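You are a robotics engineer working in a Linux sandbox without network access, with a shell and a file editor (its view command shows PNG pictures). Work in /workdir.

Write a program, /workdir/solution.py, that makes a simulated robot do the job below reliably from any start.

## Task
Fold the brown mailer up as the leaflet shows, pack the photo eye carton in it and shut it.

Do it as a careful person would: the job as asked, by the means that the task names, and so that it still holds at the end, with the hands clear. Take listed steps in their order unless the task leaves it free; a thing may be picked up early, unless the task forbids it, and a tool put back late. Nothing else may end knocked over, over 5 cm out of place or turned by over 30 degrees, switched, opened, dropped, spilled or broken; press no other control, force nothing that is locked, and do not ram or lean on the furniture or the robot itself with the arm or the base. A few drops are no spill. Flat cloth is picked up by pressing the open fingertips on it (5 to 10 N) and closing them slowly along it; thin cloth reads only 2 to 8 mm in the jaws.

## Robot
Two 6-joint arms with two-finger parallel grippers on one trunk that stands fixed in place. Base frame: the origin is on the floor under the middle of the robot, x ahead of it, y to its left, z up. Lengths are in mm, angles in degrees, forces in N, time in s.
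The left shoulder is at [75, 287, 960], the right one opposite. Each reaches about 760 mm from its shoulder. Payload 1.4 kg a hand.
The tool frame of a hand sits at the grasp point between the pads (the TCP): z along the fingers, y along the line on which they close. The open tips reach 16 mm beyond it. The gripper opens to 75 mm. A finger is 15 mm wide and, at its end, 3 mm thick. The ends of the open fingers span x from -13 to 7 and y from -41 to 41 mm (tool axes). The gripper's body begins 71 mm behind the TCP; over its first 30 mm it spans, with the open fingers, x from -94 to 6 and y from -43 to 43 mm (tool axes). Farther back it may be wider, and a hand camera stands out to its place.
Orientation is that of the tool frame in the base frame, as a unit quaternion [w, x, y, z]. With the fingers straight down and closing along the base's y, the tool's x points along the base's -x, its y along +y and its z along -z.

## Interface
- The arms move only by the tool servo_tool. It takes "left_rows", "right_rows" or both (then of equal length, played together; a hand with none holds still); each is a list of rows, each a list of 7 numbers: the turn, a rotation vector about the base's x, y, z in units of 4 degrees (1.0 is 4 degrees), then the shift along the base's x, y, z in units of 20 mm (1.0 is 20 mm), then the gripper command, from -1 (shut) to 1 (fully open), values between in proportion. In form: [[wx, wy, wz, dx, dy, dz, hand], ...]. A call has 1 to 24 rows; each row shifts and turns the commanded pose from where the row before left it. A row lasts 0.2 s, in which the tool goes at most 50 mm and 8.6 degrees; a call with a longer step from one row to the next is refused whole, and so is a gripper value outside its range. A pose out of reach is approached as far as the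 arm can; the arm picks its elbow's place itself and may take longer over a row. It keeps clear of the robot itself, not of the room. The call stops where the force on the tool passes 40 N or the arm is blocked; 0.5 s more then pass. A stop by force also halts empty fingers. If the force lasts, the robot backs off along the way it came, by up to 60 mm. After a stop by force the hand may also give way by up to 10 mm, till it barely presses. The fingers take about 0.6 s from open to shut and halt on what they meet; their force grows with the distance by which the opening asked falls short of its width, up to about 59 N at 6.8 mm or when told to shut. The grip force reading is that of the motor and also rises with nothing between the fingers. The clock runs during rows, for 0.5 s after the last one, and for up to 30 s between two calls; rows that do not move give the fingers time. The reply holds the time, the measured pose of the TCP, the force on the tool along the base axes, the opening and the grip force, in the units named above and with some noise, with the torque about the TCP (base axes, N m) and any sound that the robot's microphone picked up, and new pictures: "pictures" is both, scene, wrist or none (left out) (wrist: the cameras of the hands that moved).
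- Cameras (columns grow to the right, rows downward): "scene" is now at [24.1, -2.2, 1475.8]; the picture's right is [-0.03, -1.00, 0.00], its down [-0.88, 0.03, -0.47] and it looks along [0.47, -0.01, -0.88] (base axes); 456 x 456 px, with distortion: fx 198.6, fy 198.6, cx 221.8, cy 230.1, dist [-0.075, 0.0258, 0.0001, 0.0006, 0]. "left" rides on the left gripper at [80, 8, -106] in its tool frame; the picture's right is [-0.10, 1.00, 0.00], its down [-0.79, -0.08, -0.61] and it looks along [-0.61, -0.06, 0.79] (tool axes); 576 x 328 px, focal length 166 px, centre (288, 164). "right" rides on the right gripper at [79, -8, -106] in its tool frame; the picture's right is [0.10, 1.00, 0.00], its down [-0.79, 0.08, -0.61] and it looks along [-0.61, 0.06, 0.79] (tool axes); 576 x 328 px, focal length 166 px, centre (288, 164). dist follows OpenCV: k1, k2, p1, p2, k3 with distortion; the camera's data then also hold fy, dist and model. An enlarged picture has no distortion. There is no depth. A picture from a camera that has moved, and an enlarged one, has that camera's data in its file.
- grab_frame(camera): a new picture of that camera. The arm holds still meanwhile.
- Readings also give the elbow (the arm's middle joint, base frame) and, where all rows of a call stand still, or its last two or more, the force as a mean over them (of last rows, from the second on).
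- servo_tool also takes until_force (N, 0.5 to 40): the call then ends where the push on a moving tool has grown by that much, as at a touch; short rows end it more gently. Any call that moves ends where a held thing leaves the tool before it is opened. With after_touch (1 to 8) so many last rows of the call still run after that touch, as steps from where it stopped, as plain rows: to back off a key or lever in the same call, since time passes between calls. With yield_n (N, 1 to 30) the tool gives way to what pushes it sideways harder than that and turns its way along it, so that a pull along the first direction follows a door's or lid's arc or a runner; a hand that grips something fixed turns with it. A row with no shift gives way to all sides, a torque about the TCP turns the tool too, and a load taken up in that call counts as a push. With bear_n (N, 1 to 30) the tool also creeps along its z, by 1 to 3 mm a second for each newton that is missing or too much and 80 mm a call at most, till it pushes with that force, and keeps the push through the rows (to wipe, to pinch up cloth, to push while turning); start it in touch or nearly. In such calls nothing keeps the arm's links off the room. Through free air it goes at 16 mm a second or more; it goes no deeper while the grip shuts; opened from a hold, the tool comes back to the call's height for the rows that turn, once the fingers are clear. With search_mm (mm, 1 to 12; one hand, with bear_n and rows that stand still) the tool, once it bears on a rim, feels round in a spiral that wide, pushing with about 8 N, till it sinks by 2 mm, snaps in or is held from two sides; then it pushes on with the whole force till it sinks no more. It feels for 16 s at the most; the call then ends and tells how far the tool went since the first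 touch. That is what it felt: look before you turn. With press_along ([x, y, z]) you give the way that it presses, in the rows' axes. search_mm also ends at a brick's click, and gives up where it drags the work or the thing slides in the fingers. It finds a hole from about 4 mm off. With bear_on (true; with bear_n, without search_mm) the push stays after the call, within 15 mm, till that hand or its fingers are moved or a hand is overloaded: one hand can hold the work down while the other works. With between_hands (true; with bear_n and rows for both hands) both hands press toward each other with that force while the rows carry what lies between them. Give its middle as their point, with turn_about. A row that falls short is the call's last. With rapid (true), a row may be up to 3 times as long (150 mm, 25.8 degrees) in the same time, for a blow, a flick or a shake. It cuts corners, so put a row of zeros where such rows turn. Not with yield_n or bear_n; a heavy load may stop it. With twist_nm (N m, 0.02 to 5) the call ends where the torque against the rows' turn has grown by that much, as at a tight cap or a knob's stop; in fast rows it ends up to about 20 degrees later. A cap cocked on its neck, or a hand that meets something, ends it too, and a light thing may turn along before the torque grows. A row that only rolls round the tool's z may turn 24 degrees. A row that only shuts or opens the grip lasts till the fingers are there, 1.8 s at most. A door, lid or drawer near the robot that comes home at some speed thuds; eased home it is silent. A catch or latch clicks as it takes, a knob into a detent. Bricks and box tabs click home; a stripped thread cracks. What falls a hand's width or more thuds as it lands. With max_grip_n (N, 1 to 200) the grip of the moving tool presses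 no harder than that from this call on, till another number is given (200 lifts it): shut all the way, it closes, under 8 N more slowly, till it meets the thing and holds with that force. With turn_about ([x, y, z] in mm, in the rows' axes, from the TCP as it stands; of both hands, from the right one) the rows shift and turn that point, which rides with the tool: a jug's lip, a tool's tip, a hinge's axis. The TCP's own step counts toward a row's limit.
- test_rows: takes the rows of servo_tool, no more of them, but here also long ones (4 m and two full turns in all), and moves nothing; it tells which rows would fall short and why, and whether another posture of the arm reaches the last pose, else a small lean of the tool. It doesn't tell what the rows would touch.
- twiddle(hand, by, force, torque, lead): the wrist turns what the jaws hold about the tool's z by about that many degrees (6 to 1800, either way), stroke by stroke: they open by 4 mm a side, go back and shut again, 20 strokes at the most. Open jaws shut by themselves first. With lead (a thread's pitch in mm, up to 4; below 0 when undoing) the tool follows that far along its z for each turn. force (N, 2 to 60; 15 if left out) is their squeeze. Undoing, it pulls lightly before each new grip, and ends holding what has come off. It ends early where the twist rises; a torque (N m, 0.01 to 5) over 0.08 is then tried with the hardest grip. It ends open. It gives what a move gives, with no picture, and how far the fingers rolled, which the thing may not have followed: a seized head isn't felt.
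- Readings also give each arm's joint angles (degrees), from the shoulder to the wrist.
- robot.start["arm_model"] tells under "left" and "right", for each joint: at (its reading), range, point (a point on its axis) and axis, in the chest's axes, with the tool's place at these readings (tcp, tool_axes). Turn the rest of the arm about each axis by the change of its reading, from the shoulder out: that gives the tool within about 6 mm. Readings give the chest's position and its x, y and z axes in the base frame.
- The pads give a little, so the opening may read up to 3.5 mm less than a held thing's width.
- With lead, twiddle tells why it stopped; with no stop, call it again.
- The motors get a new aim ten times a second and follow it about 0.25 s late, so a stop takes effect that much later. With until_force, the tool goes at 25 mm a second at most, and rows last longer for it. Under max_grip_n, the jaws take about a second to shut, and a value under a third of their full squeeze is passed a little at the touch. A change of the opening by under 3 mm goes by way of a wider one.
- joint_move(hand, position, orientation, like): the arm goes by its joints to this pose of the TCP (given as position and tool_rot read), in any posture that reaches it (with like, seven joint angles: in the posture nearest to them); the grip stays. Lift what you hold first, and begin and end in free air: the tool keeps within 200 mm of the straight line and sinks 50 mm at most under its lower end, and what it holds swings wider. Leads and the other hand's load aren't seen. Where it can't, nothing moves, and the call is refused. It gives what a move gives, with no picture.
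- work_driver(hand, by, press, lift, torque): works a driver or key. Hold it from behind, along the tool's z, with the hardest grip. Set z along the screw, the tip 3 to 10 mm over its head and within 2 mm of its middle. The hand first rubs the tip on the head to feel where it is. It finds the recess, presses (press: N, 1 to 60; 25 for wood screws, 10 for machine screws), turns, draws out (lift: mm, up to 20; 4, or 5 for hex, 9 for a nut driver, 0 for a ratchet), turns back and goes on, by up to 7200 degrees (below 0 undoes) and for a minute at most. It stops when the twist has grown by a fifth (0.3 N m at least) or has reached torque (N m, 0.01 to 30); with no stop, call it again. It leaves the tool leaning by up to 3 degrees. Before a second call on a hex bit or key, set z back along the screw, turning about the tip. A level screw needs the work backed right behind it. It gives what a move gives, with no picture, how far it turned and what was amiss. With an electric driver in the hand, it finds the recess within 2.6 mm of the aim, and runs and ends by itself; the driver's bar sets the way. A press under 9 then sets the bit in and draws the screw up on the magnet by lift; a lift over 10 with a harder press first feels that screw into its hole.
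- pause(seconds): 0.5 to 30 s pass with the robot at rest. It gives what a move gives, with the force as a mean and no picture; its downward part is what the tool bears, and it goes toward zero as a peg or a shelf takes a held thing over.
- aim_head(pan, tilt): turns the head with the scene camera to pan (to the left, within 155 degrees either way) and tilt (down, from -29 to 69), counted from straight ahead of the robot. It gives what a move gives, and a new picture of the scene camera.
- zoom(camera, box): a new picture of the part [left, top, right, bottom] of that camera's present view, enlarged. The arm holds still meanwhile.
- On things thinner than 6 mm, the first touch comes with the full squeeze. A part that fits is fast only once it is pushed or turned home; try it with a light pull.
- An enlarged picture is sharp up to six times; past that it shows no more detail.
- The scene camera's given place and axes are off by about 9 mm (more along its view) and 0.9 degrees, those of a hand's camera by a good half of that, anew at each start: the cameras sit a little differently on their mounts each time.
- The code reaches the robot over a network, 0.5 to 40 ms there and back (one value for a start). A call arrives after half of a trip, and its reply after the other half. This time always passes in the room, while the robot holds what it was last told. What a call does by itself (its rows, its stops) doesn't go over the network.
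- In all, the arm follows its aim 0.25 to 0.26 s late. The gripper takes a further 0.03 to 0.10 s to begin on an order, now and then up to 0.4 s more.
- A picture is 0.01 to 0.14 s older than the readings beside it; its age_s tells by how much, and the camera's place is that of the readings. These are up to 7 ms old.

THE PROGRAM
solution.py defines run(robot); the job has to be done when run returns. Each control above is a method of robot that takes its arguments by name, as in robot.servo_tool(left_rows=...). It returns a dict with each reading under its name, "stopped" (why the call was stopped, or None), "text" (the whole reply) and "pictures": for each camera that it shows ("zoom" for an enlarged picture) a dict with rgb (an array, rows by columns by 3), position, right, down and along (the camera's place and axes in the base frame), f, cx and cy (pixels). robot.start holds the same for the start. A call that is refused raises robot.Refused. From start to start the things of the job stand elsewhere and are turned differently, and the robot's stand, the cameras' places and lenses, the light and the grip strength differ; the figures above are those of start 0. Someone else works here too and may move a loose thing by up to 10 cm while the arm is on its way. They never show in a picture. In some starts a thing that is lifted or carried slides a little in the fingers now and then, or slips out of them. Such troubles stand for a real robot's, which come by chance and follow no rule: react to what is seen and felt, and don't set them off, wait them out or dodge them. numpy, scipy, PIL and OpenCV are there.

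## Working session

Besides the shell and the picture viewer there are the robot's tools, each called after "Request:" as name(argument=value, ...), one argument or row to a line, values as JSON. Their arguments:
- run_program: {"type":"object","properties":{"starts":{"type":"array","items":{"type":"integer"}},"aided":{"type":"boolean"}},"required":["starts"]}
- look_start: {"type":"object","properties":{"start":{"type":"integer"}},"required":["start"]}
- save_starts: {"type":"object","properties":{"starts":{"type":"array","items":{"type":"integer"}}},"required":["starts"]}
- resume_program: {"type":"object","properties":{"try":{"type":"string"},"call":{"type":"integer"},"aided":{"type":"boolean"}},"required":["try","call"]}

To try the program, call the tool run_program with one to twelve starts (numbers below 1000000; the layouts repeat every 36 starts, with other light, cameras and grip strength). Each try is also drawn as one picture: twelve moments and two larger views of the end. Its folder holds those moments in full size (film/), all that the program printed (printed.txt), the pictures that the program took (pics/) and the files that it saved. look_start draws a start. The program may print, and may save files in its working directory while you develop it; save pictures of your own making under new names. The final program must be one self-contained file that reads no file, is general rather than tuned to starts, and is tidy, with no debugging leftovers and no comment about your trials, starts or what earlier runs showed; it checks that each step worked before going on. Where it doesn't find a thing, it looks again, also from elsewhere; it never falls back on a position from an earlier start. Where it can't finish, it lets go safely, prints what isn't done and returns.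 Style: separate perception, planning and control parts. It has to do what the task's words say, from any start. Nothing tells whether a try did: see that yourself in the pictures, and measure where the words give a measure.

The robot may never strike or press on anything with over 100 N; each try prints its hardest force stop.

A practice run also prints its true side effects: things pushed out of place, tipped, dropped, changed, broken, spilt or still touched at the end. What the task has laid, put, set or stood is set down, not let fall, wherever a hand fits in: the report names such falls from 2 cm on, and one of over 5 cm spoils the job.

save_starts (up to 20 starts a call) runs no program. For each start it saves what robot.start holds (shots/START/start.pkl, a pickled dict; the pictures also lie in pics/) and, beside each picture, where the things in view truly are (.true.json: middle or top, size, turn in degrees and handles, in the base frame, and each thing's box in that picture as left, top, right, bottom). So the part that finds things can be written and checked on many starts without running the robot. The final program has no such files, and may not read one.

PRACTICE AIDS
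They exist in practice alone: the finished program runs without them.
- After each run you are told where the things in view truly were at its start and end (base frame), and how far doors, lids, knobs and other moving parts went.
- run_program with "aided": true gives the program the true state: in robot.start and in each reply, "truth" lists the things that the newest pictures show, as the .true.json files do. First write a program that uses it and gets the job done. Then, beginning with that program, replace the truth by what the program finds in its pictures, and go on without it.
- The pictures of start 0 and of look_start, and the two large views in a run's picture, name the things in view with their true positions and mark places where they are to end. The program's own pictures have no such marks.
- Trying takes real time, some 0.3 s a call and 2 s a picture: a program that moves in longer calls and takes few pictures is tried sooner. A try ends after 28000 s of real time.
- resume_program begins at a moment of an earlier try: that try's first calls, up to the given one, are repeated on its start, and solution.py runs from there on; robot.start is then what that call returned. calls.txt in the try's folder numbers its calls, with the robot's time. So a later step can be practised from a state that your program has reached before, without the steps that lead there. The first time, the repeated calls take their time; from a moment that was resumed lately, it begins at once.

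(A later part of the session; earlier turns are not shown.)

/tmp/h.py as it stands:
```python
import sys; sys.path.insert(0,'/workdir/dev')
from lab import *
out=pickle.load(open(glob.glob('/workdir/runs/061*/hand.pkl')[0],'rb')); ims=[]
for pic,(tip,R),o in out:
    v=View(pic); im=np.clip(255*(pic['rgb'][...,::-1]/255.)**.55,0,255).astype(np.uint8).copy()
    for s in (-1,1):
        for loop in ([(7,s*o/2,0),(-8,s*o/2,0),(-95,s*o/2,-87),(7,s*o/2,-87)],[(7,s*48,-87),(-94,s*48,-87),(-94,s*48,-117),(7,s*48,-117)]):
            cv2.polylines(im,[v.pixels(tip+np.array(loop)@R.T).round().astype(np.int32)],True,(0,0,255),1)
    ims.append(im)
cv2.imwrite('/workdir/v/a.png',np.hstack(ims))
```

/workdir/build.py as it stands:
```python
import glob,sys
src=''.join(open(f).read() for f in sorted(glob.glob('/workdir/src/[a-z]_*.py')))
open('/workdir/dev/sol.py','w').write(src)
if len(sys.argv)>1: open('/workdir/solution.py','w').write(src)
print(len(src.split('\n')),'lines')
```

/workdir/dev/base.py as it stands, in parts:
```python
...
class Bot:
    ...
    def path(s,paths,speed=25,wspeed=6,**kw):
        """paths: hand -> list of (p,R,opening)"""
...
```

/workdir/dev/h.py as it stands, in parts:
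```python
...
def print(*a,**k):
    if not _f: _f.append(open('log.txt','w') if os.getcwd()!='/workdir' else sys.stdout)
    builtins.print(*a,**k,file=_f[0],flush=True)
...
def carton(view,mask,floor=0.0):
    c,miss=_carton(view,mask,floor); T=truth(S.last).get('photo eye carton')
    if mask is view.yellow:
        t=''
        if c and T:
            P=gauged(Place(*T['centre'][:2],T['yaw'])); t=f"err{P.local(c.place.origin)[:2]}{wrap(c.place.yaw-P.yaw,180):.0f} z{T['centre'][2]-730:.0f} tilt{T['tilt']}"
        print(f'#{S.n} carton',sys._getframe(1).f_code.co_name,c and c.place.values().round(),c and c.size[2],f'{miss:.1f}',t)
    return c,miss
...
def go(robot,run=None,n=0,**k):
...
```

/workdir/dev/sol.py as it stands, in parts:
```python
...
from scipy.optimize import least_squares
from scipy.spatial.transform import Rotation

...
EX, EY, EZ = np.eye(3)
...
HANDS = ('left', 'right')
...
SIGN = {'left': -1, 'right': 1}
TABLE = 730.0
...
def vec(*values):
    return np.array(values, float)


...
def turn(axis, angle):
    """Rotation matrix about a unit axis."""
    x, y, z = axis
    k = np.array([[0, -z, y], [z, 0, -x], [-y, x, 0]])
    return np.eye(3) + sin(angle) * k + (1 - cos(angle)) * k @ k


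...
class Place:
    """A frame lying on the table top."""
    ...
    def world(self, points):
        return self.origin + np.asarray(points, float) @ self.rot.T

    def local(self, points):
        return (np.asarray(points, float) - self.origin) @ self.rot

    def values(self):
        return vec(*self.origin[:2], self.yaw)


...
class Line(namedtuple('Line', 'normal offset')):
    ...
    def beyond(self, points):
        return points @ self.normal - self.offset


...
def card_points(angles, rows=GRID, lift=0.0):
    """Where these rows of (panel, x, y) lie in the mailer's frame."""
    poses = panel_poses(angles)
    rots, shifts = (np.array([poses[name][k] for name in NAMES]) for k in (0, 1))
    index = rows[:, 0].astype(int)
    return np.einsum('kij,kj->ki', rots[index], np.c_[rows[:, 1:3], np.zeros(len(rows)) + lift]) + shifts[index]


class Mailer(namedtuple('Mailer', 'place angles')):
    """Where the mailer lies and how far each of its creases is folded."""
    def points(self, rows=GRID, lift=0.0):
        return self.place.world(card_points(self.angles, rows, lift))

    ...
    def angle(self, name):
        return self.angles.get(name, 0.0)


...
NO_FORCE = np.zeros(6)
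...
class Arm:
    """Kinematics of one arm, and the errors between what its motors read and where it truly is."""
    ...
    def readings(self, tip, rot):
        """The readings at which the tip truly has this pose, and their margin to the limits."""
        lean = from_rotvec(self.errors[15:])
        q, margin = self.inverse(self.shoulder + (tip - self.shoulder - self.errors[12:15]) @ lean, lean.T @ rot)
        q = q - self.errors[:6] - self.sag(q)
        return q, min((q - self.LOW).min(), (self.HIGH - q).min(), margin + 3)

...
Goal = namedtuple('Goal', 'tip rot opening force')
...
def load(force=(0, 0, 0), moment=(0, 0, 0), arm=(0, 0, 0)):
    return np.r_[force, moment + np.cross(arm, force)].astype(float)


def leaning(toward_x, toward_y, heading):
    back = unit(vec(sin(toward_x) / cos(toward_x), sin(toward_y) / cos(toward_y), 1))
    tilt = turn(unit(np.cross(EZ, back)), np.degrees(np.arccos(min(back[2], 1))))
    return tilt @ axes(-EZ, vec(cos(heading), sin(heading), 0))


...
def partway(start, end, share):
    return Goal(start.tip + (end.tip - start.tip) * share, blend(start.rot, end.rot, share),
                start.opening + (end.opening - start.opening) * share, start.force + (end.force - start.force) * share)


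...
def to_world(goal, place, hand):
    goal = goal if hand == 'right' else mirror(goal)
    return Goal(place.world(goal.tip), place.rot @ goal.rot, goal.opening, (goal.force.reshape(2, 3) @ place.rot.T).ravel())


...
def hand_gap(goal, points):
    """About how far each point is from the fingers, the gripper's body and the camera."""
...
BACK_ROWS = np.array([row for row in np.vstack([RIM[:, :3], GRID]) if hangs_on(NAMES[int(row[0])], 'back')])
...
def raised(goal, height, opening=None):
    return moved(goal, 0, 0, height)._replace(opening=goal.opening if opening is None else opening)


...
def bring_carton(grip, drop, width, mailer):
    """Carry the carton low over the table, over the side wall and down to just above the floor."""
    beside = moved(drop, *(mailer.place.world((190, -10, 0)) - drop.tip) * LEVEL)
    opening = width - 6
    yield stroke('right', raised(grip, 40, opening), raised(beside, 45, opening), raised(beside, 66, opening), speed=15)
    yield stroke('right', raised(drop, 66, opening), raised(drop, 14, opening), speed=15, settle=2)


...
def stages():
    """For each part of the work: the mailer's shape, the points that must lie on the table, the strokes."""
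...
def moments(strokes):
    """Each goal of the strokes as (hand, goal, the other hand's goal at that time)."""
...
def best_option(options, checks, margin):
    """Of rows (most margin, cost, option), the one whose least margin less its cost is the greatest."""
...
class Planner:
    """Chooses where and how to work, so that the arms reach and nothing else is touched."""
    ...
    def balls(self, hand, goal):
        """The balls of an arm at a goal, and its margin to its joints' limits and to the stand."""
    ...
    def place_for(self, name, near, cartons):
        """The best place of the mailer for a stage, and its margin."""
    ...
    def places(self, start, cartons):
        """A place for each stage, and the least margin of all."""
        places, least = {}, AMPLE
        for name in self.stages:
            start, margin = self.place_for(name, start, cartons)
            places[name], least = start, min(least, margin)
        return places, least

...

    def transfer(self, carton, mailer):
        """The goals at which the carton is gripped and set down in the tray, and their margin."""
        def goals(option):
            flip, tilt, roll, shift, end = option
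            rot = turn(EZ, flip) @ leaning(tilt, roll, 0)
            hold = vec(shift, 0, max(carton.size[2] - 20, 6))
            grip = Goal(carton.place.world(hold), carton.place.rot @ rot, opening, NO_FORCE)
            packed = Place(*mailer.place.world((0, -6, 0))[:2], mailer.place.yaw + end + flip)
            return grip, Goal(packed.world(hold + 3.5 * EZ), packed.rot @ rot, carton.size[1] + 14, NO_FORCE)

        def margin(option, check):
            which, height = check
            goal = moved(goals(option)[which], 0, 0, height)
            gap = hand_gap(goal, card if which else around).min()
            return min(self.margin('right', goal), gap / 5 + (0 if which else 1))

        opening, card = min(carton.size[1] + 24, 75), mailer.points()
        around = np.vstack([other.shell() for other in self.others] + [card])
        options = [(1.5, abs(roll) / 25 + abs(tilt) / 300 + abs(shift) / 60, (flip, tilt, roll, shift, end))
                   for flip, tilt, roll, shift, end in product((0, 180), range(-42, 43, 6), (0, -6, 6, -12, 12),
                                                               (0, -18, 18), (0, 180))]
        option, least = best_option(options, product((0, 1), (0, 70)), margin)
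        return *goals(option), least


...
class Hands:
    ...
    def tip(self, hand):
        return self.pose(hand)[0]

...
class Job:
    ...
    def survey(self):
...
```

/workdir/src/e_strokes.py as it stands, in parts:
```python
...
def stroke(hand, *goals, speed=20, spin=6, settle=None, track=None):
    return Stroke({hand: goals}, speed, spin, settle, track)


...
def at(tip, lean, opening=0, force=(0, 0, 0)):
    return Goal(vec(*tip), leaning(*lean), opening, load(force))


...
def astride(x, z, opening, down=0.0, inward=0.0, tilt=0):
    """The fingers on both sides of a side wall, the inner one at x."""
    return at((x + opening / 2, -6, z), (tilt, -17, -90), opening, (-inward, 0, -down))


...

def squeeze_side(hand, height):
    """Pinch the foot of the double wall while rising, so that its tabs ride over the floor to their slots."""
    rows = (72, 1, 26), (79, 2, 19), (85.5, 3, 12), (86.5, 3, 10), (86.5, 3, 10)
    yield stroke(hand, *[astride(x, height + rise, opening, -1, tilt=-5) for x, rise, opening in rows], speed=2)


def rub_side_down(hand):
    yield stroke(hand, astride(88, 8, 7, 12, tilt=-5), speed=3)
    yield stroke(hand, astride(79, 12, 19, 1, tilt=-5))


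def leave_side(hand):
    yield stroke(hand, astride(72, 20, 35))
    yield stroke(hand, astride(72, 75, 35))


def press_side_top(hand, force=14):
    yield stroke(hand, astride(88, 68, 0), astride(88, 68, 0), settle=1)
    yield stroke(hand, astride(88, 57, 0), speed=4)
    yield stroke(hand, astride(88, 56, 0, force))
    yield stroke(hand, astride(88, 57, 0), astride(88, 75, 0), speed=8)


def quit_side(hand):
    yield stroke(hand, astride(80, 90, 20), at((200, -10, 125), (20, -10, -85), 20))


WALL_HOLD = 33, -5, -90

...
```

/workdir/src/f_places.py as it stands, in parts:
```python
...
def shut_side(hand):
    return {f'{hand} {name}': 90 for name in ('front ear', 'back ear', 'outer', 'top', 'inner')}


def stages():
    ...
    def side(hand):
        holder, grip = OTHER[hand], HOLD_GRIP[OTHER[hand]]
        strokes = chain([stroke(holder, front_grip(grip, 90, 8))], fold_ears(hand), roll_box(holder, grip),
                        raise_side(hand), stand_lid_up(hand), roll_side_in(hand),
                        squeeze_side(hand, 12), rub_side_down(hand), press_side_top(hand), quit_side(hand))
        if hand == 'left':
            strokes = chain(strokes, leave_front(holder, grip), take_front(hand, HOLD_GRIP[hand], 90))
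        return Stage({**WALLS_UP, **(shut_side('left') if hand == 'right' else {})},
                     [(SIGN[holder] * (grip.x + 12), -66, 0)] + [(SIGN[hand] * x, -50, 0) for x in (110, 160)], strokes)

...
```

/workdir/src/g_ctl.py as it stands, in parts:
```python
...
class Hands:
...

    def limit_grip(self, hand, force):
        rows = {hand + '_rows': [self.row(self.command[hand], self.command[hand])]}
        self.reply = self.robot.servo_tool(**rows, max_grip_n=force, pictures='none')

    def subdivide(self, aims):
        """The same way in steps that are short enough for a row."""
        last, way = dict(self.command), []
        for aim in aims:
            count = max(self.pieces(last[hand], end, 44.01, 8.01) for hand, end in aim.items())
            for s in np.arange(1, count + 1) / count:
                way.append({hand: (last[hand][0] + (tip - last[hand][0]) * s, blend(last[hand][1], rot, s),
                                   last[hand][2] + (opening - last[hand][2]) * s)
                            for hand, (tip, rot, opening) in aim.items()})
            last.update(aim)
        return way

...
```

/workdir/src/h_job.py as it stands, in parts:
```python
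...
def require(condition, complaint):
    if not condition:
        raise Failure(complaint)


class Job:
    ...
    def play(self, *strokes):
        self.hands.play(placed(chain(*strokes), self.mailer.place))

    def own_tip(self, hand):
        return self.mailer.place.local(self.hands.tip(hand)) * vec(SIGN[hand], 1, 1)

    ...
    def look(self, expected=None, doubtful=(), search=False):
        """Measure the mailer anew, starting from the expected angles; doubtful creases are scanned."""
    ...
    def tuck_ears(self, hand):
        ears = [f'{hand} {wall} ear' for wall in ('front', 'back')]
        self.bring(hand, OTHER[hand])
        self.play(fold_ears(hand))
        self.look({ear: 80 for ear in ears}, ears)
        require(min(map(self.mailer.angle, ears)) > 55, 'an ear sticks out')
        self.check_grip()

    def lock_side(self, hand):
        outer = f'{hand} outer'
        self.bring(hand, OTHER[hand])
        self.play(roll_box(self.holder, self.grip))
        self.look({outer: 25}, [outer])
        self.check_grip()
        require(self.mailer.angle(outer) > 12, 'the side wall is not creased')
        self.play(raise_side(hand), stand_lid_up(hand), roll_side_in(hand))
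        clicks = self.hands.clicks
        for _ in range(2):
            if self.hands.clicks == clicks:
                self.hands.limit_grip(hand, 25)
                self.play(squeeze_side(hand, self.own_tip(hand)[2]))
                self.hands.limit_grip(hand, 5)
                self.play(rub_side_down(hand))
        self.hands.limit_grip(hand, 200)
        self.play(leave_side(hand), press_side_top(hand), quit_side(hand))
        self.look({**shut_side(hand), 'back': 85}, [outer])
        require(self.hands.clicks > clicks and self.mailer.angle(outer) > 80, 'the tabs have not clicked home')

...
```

```bash
cd /workdir && python3 - <<'E'
p='src/e_strokes.py'; s=open(p).read()
a=s.index("def squeeze_side"); b=s.index("WALL_HOLD =")
s=s[:a]+'''def squeeze_side(hand, height):
    """Pinch the foot of the double wall while rising, so that its tabs ride over the floor to their slots."""
    rows = (72, 1, 26), (79, 2, 19), (85.5, 3, 12), (86.5, 3, 8), (86.5, 3, 8)
    yield stroke(hand, *[astride(x, height + rise, opening, -1, tilt=-5) for x, rise, opening in rows], speed=2)


def rub_side_down(hand, height):
    """Push down and ease the pinch: as the fingers slip, they draw the tabs into the slots."""
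    yield stroke(hand, *[astride(90.5 - opening / 2, height - 4, opening, 12, tilt=-4) for opening in (8, 8, 9.5, 11, 12.5, 14)])
    yield stroke(hand, astride(78, 12, 19, 1, tilt=-4))


def leave_side(hand):
    yield stroke(hand, astride(72, 20, 35), astride(72, 90, 35), at((200, -10, 125), (20, -10, -85), 35))


def press_side_top(hand, force=14):
    yield stroke(hand, at((200, -10, 125), (20, -10, -85)), astride(85.5, 90, 0), astride(85.5, 68, 0), settle=1)
    yield stroke(hand, astride(85.5, 57, 0), speed=4)
    yield stroke(hand, astride(85.5, 56, 0, force, 2))
    yield stroke(hand, astride(85.5, 57, 0), astride(85.5, 90, 0), at((200, -10, 125), (20, -10, -85)), speed=15)


'''+s[b:]
open(p,'w').write(s)
p='src/f_places.py'; s=open(p).read()
s=s.replace("rub_side_down(hand), press_side_top(hand), quit_side(hand))","rub_side_down(hand, 18), leave_side(hand))")
open(p,'w').write(s)
p='src/g_ctl.py'; s=open(p).read()
a=s.index("    def limit_grip"); b=s.index("    def subdivide")
s=s[:a]+s[b:]
open(p,'w').write(s)
p='src/h_job.py'; s=open(p).read()
a=s.index("        for _ in range(2):\n            if self.hands.clicks"); b=s.index("        require(self.hands.clicks > clicks and")
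s=s[:a]+'''        for _ in range(4):
            if self.hands.clicks == clicks:
                self.play(squeeze_side(hand, self.own_tip(hand)[2]))
                self.play(rub_side_down(hand, self.own_tip(hand)[2]))
        self.play(leave_side(hand))
        self.look({**shut_side(hand), 'back': 85}, [outer])
        if self.hands.clicks == clicks and self.mailer.angle(outer) > 80:
            self.play(press_side_top(hand))
'''+s[b:]
s=s.replace("self.look({ear: 80 for ear in ears}, ears)","self.look({ear: 80 for ear in ears}, ['back', *ears])")
open(p,'w').write(s)
E
python3 build.py
cat > solution.py <<'E'
import sys; sys.path.insert(0,'/workdir/dev')
from h import *
def run(robot):
    go(robot,'096',187,tries=1,peek=('lock_side_r',),only=('Ro','Rt','Ri','B','F','RF','RB'))
E
```

```text
2099 lines
```

Request:
resume_program(
  try="runs/096_start14",
  call=187,
  aided=true,
)

```text
start 14: the program ran to its end; ended at 506 s after 122 calls; force stops 1, the hardest at 40 N; side effects: spare eye was dropped, not set down; photo eye carton was let fall 5 cm into its place; picture: runs/102_start14/film.png
truly, at the start (base frame, mm): brown mailer middle [382.0, 86.0, 731.0], turned -81.0 degrees; photo eye carton middle [549.0, -175.0, 743.0], turned 117.0 degrees; brown mailer inside top [386.0, 86.0, 733.0], turned -81.0 degrees; brown mailer left front ear middle [283.0, 185.0, 731.0], turned to -0.0 degrees (shut 90.0, open 0.0); brown mailer front wall middle [301.0, 72.0, 731.0], turned to 0.0 degrees (shut 90.0, open 0.0); brown mailer left outer wall middle [363.0, 204.0, 731.0], turned to -0.0 degrees (shut 90.0, open 0.0); brown mailer left wall top middle [358.0, 233.0, 731.0], turned to 0.0 degrees (shut 90.0, open 0.0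); brown mailer left inner wall middle [353.0, 262.0, 731.0], turned to 0.0 degrees (shut 90.0, open 0.0); brown mailer left back ear middle [444.0, 212.0, 731.0], turned to 0.0 degrees (shut 90.0, open 0.0); brown mailer back wall middle [465.0, 99.0, 731.0], turned to -0.0 degrees (shut 90.0, open 0.0); brown mailer right front ear middle [321.0, -41.0, 731.0], turned to -0.0 degrees (shut 90.0, open 0.0); brown mailer right outer wall middle [402.0, -33.0, 731.0], turned to -0.0 degrees (shut 90.0, open 0.0); brown mailer left lid wing middle [529.0, 212.0, 731.0], turned to 0.0 degrees (shut 90.0, open 0.0); brown mailer right wall top middle [407.0, -62.0, 731.0], turned to 0.0 degrees (shut 90.0, open 0.0); brown mailer right back ear middle [482.0, -14.0, 731.0], turned to 0.0 degrees (shut 90.0, open 0.0); brown mailer lid middle [545.0, 112.0, 731.0], turned to -0.0 degrees (shut 90.0, open 0.0)
truly, at the end (base frame, mm): brown mailer middle [324.0, 302.0, 731.0], turned -124.0 degrees; photo eye carton middle [361.0, 90.0, 743.0], turned -89.0 degrees; brown mailer inside top [328.0, 300.0, 733.0], turned -124.0 degrees; brown mailer tuck flap middle [349.0, 286.0, 914.0], turned to 0.0 degrees (shut 90.0, open 0.0); brown mailer left front ear middle [347.0, 395.0, 757.0], turned to 89.5 degrees (shut 90.0, open 0.0); brown mailer left wall top middle [374.0, 377.0, 785.0], turned to 81.1 degrees (shut 90.0, open 0.0); brown mailer front wall middle [277.0, 334.0, 758.0], turned to 89.3 degrees (shut 90.0, open 0.0); brown mailer left lid wing middle [419.0, 361.0, 839.0], turned to 0.3 degrees (shut 90.0, open 0.0); brown mailer left inner wall middle [372.0, 374.0, 760.0], turned to 98.1 degrees (shut 90.0, open 0.0); brown mailer left outer wall middle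 [376.0, 380.0, 758.0], turned to 89.5 degrees (shut 90.0, open 0.0); brown mailer lid middle [363.0, 276.0, 838.0], turned to 15.0 degrees (shut 90.0, open 0.0); brown mailer left back ear middle [401.0, 359.0, 758.0], turned to 89.5 degrees (shut 90.0, open 0.0); brown mailer right wall top middle [274.0, 227.0, 785.0], turned to 80.1 degrees (shut 90.0, open 0.0); brown mailer right inner wall middle [276.0, 230.0, 760.0], turned to 99.0 degrees (shut 90.0, open 0.0); brown mailer back wall middle [372.0, 270.0, 758.0], turned to 87.5 degrees (shut 90.0, open 0.0); brown mailer right lid wing middle [307.0, 192.0, 839.0], turned to 0.7 degrees (shut 90.0, open 0.0)
truly, parts that move: brown mailer left front ear turns from 90 (shut) to 0 (open) degrees: -0 at the start, -0 to 90.1 on the way, 89.5 at the end; brown mailer front wall turns from 90 (shut) to 0 (open) degrees: 0 at the start, 0 to 91.2 on the way, 89.3 at the end; brown mailer left outer wall turns from 90 (shut) to 0 (open) degrees: -0 at the start, -0 to 90.5 on the way, 89.5 at the end; brown mailer left wall top turns from 90 (shut) to 0 (open) degrees: 0 at the start, 0 to 97 on the way, 81.1 at the end; brown mailer left inner wall turns from 90 (shut) to 0 (open) degrees: 0 at the start, 0 to 109.2 on the way, 98.1 at the end; brown mailer left back ear turns from 90 (shut) to 0 (open) degrees: 0 at the start, 0 to 93.1 on the way, 89.5 at the end; brown mailer back wall turns from 90 (shut) to 0 (open) degrees: -0 at the start, -0 to 88.7 on the way, 87.5 at the end; brown mailer right front ear turns from 90 (shut) to 0 (open) degrees: -0 at the start, -3.7 to 155.6 on the way, 89.5 at the end
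```

```bash
cd /workdir && cat $(ls -d runs/*|tail -1)/log.txt | sed 's/ dM.*//'
```

```text
== #187 lock_side_l t0
#191 look lock_side 0.45 0.48 err[-1.6 -0.8]-0.2 mv[ 4. -1.]-1 B83/72 Lo20/? RF-20/-4
   #205 ! heard: click, click
#208 look lock_side 0.66 err[-0.8 -0.3]-0.1 mv[2. 1.]0 B85/85 LF90/90 LB90/? Lo89/90 RF-20/-4
== #208 tuck_ears_r t73
#212 look pinch_front 0.68 err[-0.6 -0.3]-0.3 mv[1. 0.]0 RF-20/-4
#220 look pinch_front 0.71 err[-0.2 -0.8]0.0 mv[0. 2.]-0 F90/89 RF-20/-4
#224 look bring 0.70 err[-0.9  0.3]-0.3 mv[-4. -3.]-0 RF-20/-4
#237 look tuck_ears 0.81 err[-0.7  0. ]-0.2 mv[0. 1.]1 B84/84 RF80/79 RB81/?
== #237 lock_side_r t143
 #238 l [-27.5 -55.1 124.3] e [-4.1  1.4 -2. ] 2d o2.5 g53 F=89 B=84 RF=86
 #240 l [ 52.1 -61.1  24.1] e [ 3.9 -3.4  0.6] 2d o2.6 g54 F=90 B=84 RF=82
#242 look lock_side 0.61 err[-1.3  0.9]-0.0 mv[-4. -2.]1 Ro20/?
 #244 r [218.8   8.7  13.2] e [ 0.8  0.7 -1.8] 1d o0.0 g41 
 #245 r [182.3   7.1  37.7] e [ 2.3 -0.9 -2.3] 1d o0.0 g40 Ro=26 Rt=2 F=90 B=84 RF=83 RB=79
 #247 r [98.   0.3 96.9] e [-0.   0.3  1.4] 1d o0.0 g40 Ro=85 Rt=5 Ri=4 F=89 RF=89 RB=89
 #249 r [111.1  75.1  90.2] e [ 7.6  1.8 -2.7] 2d o74.9 g0 Ro=82 Rt=4 Ri=4 F=90 B=89 RB=89
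 #251 r [107.9  14.   91.9] e [ 4.4  8.6 -1.1] 1d o75.0 g1 Ro=84 Rt=4 Ri=4 F=90 RF=89 RB=89
 #253 r [101.9 -15.5  93.5] e [ 4.9 -5.5 -1.5] 2d o0.0 g40 Ro=84 Rt=4 Ri=3 F=87 B=84 RF=89 RB=88
 #255 r [ 68.8 -13.6  73.4] e [7.9 0.4 1.9] 1d o0.0 g40 Ro=90 Rt=49 Ri=12 F=87 RF=90 RB=90
 #257 r [ 70.3 -10.1  55.4] e [-1.7 -4.1 -2.6] 1d o49.4 g0 Ro=90 Rt=84 Ri=10 F=87 B=84 RF=90 RB=90
 #259 r [73.8 -9.  31.1] e [-2.7 -3.   3.1] 1d o41.0 g0 Ro=90 Rt=92 Ri=38 F=87 B=84 RF=90 RB=90
 #261 r [77.9 -8.2 23.7] e [-3.6 -2.2  3.7] 1d o33.3 g1 Ro=90 Rt=93 Ri=53 F=87 B=85 RF=90 RB=90
 #263 r [88.8 -5.2 27.4] e [-1.7  0.8  0.7] 1d o9.9 g11 Ro=90 Rt=70 Ri=110 F=87 B=85 RF=90 RB=90
 #265 r [ 93.1 -11.3   5.8] e [  2.6  -5.3 -17.6] 2d o13.8 g1 Ro=90 Rt=78 Ri=102 F=87 B=85 RF=90 RB=90
 #267 r [87.3 -8.1  7.5] e [-0.2 -2.1 -4.5] 1d o18.9 g0 Ro=90 Rt=78 Ri=101 F=87 B=85 RF=90 RB=90
 #269 r [90.1 -4.9 11.1] e [-0.4  1.1  0.6] 1d o10.3 g11 Ro=90 Rt=79 Ri=102 F=87 B=85 RF=90 RB=90
   #271 ! heard: click, click
 #271 r [91.4 -6.2  5. ] e [ 0.9 -0.2 -2.1] 1d o14.1 g0 Ro=90 Rt=80 Ri=100 F=87 B=85 RF=90 RB=90
 #273 r [92.6 -5.7  7.6] e [ 5.1  0.3 -4.4] 1d o19.0 g0 Ro=90 Rt=80 Ri=99 F=87 B=85 RF=90 RB=90
 #275 r [201.8  -6.3 123.9] e [ 1.8  3.7 -1.1] 2d o35.1 g0 Rt=80 Ri=99 F=87 B=85 RF=90
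#277 look lock_side 0.60 err[-1.1 -0.5]-0.2 mv[ 1. -0.]0 B84/85 RF90/90 RB90/? Ro89/?
== #277 pack t235
#281 look bring 0.86 err[-0.5 -0.6]-0.1 mv[-1.  1.]0 
#285 look pack 0.91 err[-0.4 -1.2]-0.1 mv[0. 1.]0 
#286 carton carton_is_packed None None inf 
#287 carton find_carton [ 560. -183.  120.] 26 0.9 err[0.3 2. ]0 z13 tilt0
transfer 0.5 back [ 0.1 -0.   1. ] x [ 1.   0.  -0.1]
#290 carton pack [ 563. -183.  120.] 26 1.0 err[-1.4 -1. ]0 z13 tilt0
   #306 ! stopped in row 1 (right hand): the force on the tool passed its limit at 40 N (the reading
Trouble in the step "pack the carton": the arm was stopped: stopped in row 1 (right hand): the force on the tool passed its limit at 40 N (the readings are from after the stop); the commanded pose is now the measured one.
GAVE UP pack the carton Lo=90 Lt=81 Li=98 Ri=99 LF=90 LB=90 Ro=90 Rt=80 F=89 B=88 lid=15 Lw=0 RF=90 RB=90 flap=0 Rw=1
calls 309 real 287s cpu 9s sim 506s
```

```bash
cd /workdir && sed -n '286,309p' runs/102*/calls.txt | tr '\n' ';'; ls runs/102*/film; grep -n places runs/09[56]*/log.txt
```

```text
286 470.2 s zoom;287 470.3 s zoom;288 474.9 s servo_tool;289 475.6 s servo_tool;290 475.6 s grab_frame;291 476.8 s servo_tool;292 477.5 s servo_tool;293 478.3 s servo_tool;294 479.0 s servo_tool;295 479.7 s servo_tool;296 481.2 s servo_tool;297 482.1 s servo_tool;298 487.6 s servo_tool;299 489.5 s servo_tool;300 493.5 s servo_tool;301 494.2 s servo_tool;302 494.9 s servo_tool;303 495.6 s servo_tool;304 496.4 s servo_tool;305 497.7 s servo_tool;306 498.6 s servo_tool;307 499.3 s servo_tool;308 502.4 s servo_tool;309 506.2 s servo_tool;00_306s.png
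01_323s.png
02_341s.png
03_361s.png
04_380s.png
05_401s.png
06_401s.png
07_425s.png
08_449s.png
09_475s.png
10_502s.png
11_506s.png
runs/095_start14/log.txt:8:places d153 1 sc(374,-14,-64) wa(362,33,-58) le(386,-36,-70) ri(374,123,-100) li(386,58,-88) 0.9
```

View /workdir/runs/102_start14/film.png

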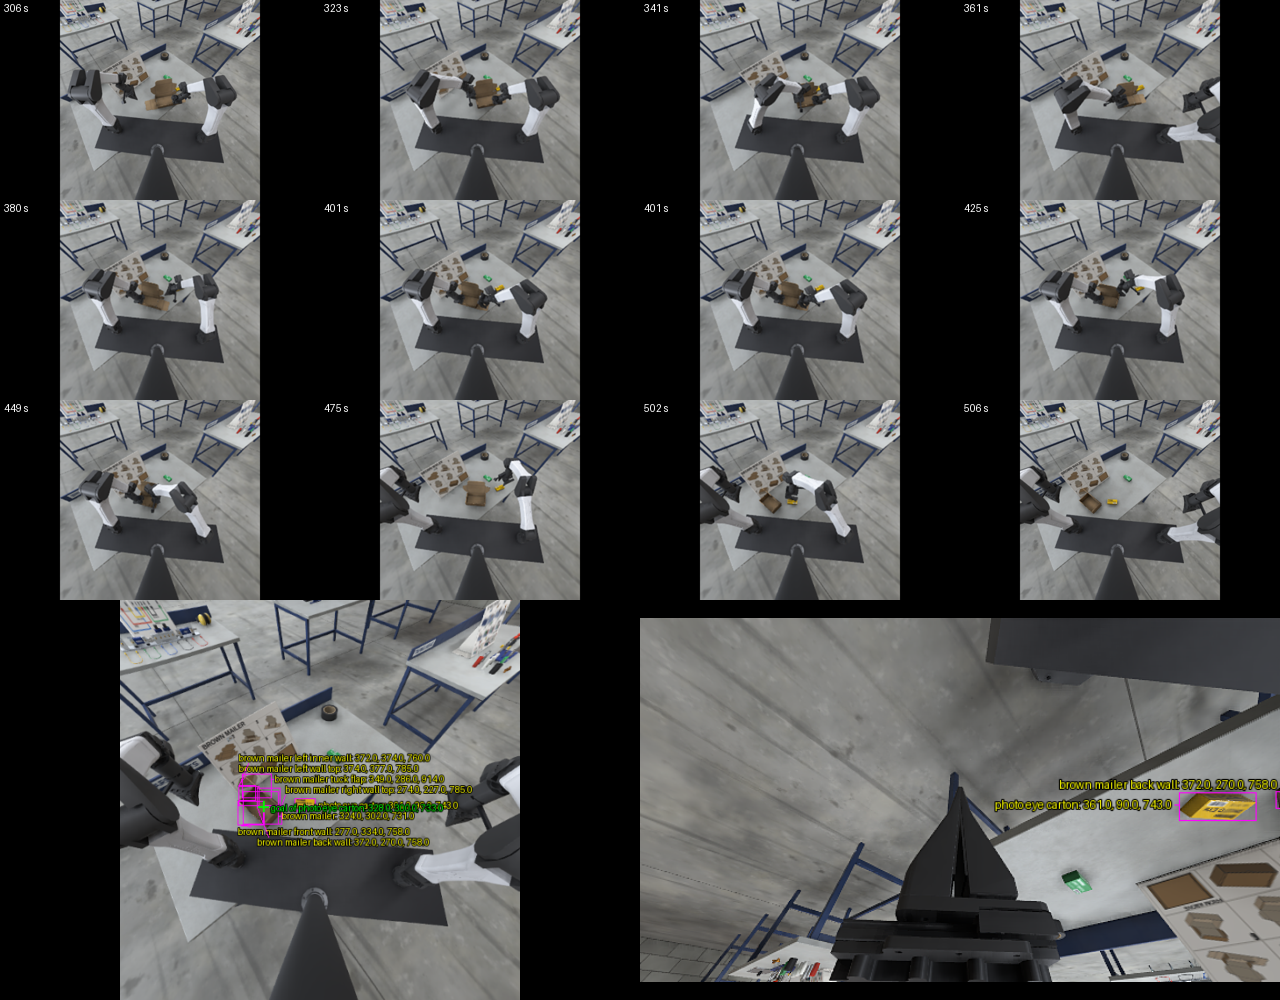

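```bash
cd /workdir && python3 - <<'E'
import sys,pickle; sys.path.insert(0,'/workdir/dev')
from sol import *
np.set_printoptions(precision=0,suppress=True,linewidth=200)
j=pickle.load(open('runs/102_start14/state277.pkl','rb'))[0]
m=j.mailer._replace(place=j.places['lid']); c=j.carton._replace(place=Place(560,-183,120))
grip,drop,mg=j.planner.transfer(c,m); arm=j.hands.arms['right']
prev=raised(grip,0)
for it in bring_carton(grip,drop,48,m):
    for g in it.paths['right']:
        for s in (.25,.5,.75,1):
            x=partway(prev,g,s); q,mm=arm.readings(x.tip,x.rot); print(m.place.local(x.tip),q,round(mm),round(hand_gap(x,m.points()).min()))
        prev=g
E
```

```text
[246. 168.  16.] [10. 71. 42. 66. 96. 73.] 14 38
[246. 168.  26.] [10. 70. 41. 68. 96. 73.] 13 39
[246. 168.  36.] [10. 70. 40. 69. 96. 73.] 13 40
[246. 168.  46.] [10. 69. 39. 71. 96. 73.] 12 41
[232. 123.  48.] [14. 58. 61. 58. 94. 39.] 30 53
[218.  79.  50.] [19. 49. 77. 49. 91.  6.] 39 39
[204.  34.  52.] [ 24.  40.  92.  44.  87. -26.] 44 6
[190. -10.  54.] [ 31.  32. 106.  41.  85. -58.] 47 25
[190. -10.  60.] [ 31.  32. 105.  42.  85. -58.] 46 26
[190. -10.  65.] [ 31.  31. 105.  43.  85. -58.] 45 26
[190. -10.  70.] [ 31.  30. 104.  44.  85. -58.] 44 27
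[190. -10.  76.] [ 31.  30. 104.  45.  85. -58.] 43 28
[142.  -9.  76.] [ 36.  35.  96.  47.  85. -52.] 41 26
[95. -8. 76.] [ 42.  40.  86.  51.  86. -47.] 37 21
[48. -7. 76.] [ 46.  48.  73.  56.  86. -42.] 32 24
[ 0. -6. 76.] [ 50.  57.  55.  64.  86. -39.] 24 23
[ 0. -6. 62.] [ 50.  58.  56.  62.  86. -39.] 26 22
[ 0. -6. 50.] [ 50.  59.  58.  60.  86. -39.] 28 20
[ 0. -6. 36.] [ 50.  60.  59.  58.  86. -39.] 30 19
[ 0. -6. 24.] [ 50.  61.  60.  56.  86. -39.] 32 15
```

```bash
cd /workdir && cat > dev/tgap.py <<'E'
import sys,pickle; sys.path.insert(0,'/workdir/dev')
from sol import *
np.set_printoptions(precision=0,suppress=True,linewidth=200)
j=pickle.load(open('runs/102_start14/state277.pkl','rb'))[0]
P=Planner(j.hands.arms,j.planner.edge,j.planner.leaflet,j.planner.others)
m=j.mailer._replace(place=j.places['lid']); c=j.carton._replace(place=Place(560,-183,120))
grip,drop,mg=P.transfer(c,m)
def gap(hand,g,pts):
    c,r,_=P.balls(hand,g); d=np.linalg.norm(c[:,None]-pts,axis=2).min(1)-r; return d[:14].min().round(),d[:14].argmin(),d[14:].min().round(),14+d[14:].argmin()
prev=raised(grip,0)
for it in bring_carton(grip,drop,48,m):
    for g in it.paths['right']:
        for s in (.25,.5,.75,1):
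            x=partway(prev,g,s); print(m.place.local(x.tip),*gap('right',x,m.points()),end=' | ')
        print(); prev=g
lid=card_points({'back':85},BACK_ROWS); lid=lid[lid[:,2]>110]
for name in ('left','right','lid'):
    pl=j.places[name]
    rows=sorted((gap(h,to_world(g,pl,h),pl.world(lid))[:2],h[0],str(g.tip)) for h,g,_ in moments(P.stages[name].strokes))
    print(name,*[f'{r[0][0]:.0f} b{r[0][1]} {r[1]}{r[2]}' for r in rows[:6]],sep=' | ')
E
python3 dev/tgap.py
```

```text
[246. 168.  16.] 154.0 13 41.0 24 | [246. 168.  26.] 155.0 13 42.0 24 | [246. 168.  36.] 156.0 13 43.0 24 | [246. 168.  46.] 158.0 13 46.0 24 | 
[232. 123.  48.] 119.0 13 59.0 24 | [218.  79.  50.] 72.0 13 40.0 19 | [204.  34.  52.] 41.0 13 -3.0 15 | [190. -10.  54.] 41.0 10 28.0 14 | 
[190. -10.  60.] 44.0 10 29.0 14 | [190. -10.  65.] 47.0 10 30.0 14 | [190. -10.  70.] 51.0 10 32.0 14 | [190. -10.  76.] 54.0 10 35.0 14 | 
[142.  -9.  76.] 31.0 10 29.0 14 | [95. -8. 76.] 30.0 10 28.0 16 | [48. -7. 76.] 33.0 10 27.0 18 | [ 0. -6. 76.] 38.0 10 26.0 18 | 
[ 0. -6. 62.] 27.0 10 24.0 18 | [ 0. -6. 50.] 18.0 10 23.0 18 | [ 0. -6. 36.] 10.0 10 21.0 18 | [ 0. -6. 24.] 3.0 10 20.0 18 | 
left | 14 b10 l[104. -20.  25.] | 18 b10 l[66.  0. 25.] | 21 b13 l[102.  19.  25.] | 24 b10 l[85. -6. 13.] | 24 b10 l[88. -6. 12.] | 24 b10 l[88. -6. 14.]
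right | 14 b10 r[104. -20.  25.] | 18 b10 r[66.  0. 25.] | 18 b10 r[85. -6. 13.] | 18 b10 r[88. -6. 12.] | 18 b10 r[88. -6. 14.] | 18 b10 r[90. -6. 14.]
lid | 20 b13 l[90.  0. 57.] | 20 b13 l[90.  0. 57.] | 23 b13 r[90.  0. 57.] | 23 b13 r[90.  0. 57.] | 25 b13 l[90.  0. 66.] | 27 b13 r[90.  0. 66.]
```

```bash
cd /workdir && python3 - <<'E'
p='src/f_places.py'; s=open(p).read()
a=s.index("    def transfer(self")
s=s[:a]+'''    def loaded_margin(self, goal, points):
        """The margin of the right arm where it also has to stay off these points and the table."""
        centres, radii, _ = self.balls('right', goal)
        gaps = np.minimum(cdist(centres, points).min(1), centres[:, 2] - TABLE + 8) - radii
        return min(self.margin('right', goal), gaps.min() / 12, hand_gap(goal, points).min() / 5)

    def transfer(self, carton, mailer):
        """The goals at which the carton is gripped and set down in the tray, and their margin."""
        def goals(option):
            flip, tilt, roll, shift, end, spot = option
            rot = turn(EZ, flip) @ leaning(tilt, roll, 0)
            hold = vec(shift, 0, max(carton.size[2] - 18, 8))
            grip = Goal(carton.place.world(hold), carton.place.rot @ rot, min(carton.size[1] + 24, 75), NO_FORCE)
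            packed = Place(*mailer.place.world((*spot, 0))[:2], mailer.place.yaw + end + flip)
            return grip, Goal(packed.world(hold + 3.5 * EZ), packed.rot @ rot, carton.size[1] + 10, NO_FORCE)

        def margin(option, check):
            which, height = check
            return self.loaded_margin(raised(goals(option)[which], height), card)

        card = mailer.points()
        card = card[card[:, 2] > TABLE + 5]
        options = [(1.2, abs(roll) / 40 + abs(tilt) / 300 + abs(shift) / 60, (flip, tilt, roll, shift, end, spot))
                   for flip, tilt, roll, shift, end, spot in product(
                       (0, 180), range(-42, 43, 6), (0, -6, 6, -12, 12), (0, -18, 18), (0, 180), ((15, -3), (15, 4)))]
        option, least = best_option(options, product((0, 1), (0, 70)), margin)
        return *goals(option), least

    def carrying(self, grip, drop, mailer):
        """A low way for the carton from its place to the side of the tray, and its margin."""
        def way(via):
            return [raised(grip, 40)] + [drop._replace(tip=mailer.place.world(spot) + EZ * (drop.tip[2] - TABLE))
                                         for spot in ((*via, 45), (175, -8, 74))]

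        def margin(via, check):
            goals = way(via)
            goal = partway(*goals[check[0]:check[0] + 2], check[1])
            return min(self.loaded_margin(goal, card), (cdist([goal.tip], card).min() - 50) / 12)

        card = mailer.points()
        options = [(1.5, np.linalg.norm(way(via)[1].tip - grip.tip) / 500 + max(40 - self.edge.beyond(way(via)[1].tip), 0) / 100, via)
                   for via in product((190, 220, 250, 280, 310), (-70, -10, 30, 70, 110, 150))]
        via, least = best_option(options, product((0, 1), np.arange(1, 9) / 8), margin)
        return way(via), least
'''
open(p,'w').write(s)
p='src/a_geom.py'; s=open(p).read()
s=s.replace("from scipy.spatial.transform","from scipy.spatial.distance import cdist\nfrom scipy.spatial.transform")
open(p,'w').write(s)
E
python3 build.py
cat > dev/tpack.py <<'E'
import sys,pickle,time
sys.path.insert(0,'/workdir/dev')
from sol import *
np.set_printoptions(precision=0,suppress=True,linewidth=200)
D=pickle.load(open('/workdir/data/survey.pkl','rb'))
arms={h:Arm(h,(60,-300*SIGN[h],960)) for h in HANDS}
for k in range(18):
    m,e,l,y,g=D[k]; t=time.time()
    P=Planner(arms,e,l,[g] if g else [])
    tg,mg=P.place_for('lid',Place(374,123,-95),[y])
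    M=Mailer(tg,{**P.stages['lid'].angles,'back':86})
    grip,drop,m1=P.transfer(y,M); way,m2=P.carrying(grip,drop,M); A=arms['right']
    print(k,tg.values(),f'e{e.beyond(tg.origin):.0f} {mg:.1f} c',tg.local(y.place.origin)[:2],f'{m1:.1f} {m2:.1f}',tg.local(drop.tip)[:2],-100*drop.rot[:,2]@tg.rot,round(drop.rot[:,0]@tg.rot[:,0]),'via',tg.local(way[1].tip)[:2],f'e{min(e.beyond(w.tip) for w in way):.0f}','j6',vec(*[A.readings(x.tip,x.rot)[0][5] for x in (grip,drop)]),f'{time.time()-t:.1f}s')
E
python3 dev/tpack.py
```

```text
2121 lines
0 [386.  46. -89.] e159 2.0 c [162. 167.] 0.3 -5.0 [15.  4.] [-10. -10.  99.] 1 via [190. 150.] e32 j6 [115. -39.] 7.0s
1 [374. 118. -88.] e105 0.9 c [286. 266.] 0.6 1.5 [15.  4.] [50. -9. 86.] 1 via [250. 150.] e-22 j6 [-18. -38.] 8.1s
2 [374.  45. -89.] e141 2.0 c [250. 166.] 1.0 1.4 [15.  4.] [-10. -10.  99.] 1 via [280.  30.] e-32 j6 [-94. -38.] 4.2s
3 [374.  48. -88.] e195 2.0 c [255. 224.] 0.2 1.4 [15. -3.] [ 21. -10.  97.] 1 via [310. 110.] e59 j6 [-76. -42.] 5.4s
4 [386. 100. -90.] e105 1.1 c [215. 270.] 0.4 1.5 [15.  4.] [59. -8. 81.] 1 via [220. 150.] e-22 j6 [-18. -39.] 8.9s
5 [386.  52. -88.] e105 2.0 c [163. 192.] 0.1 1.5 [15.  4.] [ 31. -10.  95.] 1 via [220. 150.] e-22 j6 [-10. -44.] 5.6s
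6 [362. 154. -88.] e105 0.3 c [227. 277.] 0.3 1.3 [15.  4.] [59. -8. 81.] 1 via [190. 110.] e-22 j6 [-39. -34.] 8.4s
7 [374.  49. -90.] e105 2.0 c [114. 187.] 0.2 1.5 [15.  4.] [ 31. -10.  95.] 1 via [220. 150.] e-22 j6 [-52. -42.] 5.8s
8 [386.  47. -89.] e195 2.0 c [231. 196.] 0.1 1.5 [15.  4.] [ 31. -10.  95.] 1 via [220. 150.] e68 j6 [  7. -44.] 4.8s
9 [386.  45. -90.] e195 2.0 c [202. 177.] 0.2 1.5 [15. -3.] [ 21. -10.  97.] 1 via [250. 150.] e68 j6 [-18. -42.] 5.5s
10 [374.  48. -88.] e159 2.0 c [215. 142.] 0.3 1.5 [15. -3.] [ -0. -10.  99.] 1 via [310.  70.] e-6 j6 [ -9. -39.] 6.6s
11 [386.  40. -90.] e213 2.0 c [317. 126.] 0.3 1.5 [15. -3.] [ -0. -10.  99.] 1 via [310.  70.] e48 j6 [ 16. -40.] 7.2s
12 [386.  51. -89.] e159 2.0 c [188. 154.] 0.3 0.9 [15. -3.] [ -0. -10.  99.] 1 via [310. 110.] e23 j6 [-48. -40.] 6.9s
13 [386.  96. -90.] e105 1.2 c [167. 160.] 0.4 1.3 [15.  4.] [ 21. -10.  97.] 1 via [250. 150.] e-22 j6 [-24. -39.] 8.3s
14 [374.  45. -88.] e141 2.0 c [221. 171.] 0.9 1.4 [15.  4.] [-10. -10.  99.] 1 via [280.  30.] e-32 j6 [-97. -39.] 4.4s
15 [374. 116. -89.] e105 0.9 c [229. 298.] 0.3 1.4 [15.  4.] [59. -8. 81.] 1 via [250. 150.] e-22 j6 [-17. -38.] 8.7s
16 [374.  63. -88.] e105 1.9 c [206. 145.] 0.3 0.7 [15.  4.] [-10. -10.  99.] 1 via [310.  70.] e-60 j6 [-115.  -38.] 5.5s
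17 [374. 133. -89.] e105 0.6 c [275. 270.] 0.5 1.5 [15.  4.] [59. -8. 81.] 1 via [250. 150.] e-22 j6 [-40. -36.] 7.3s
```

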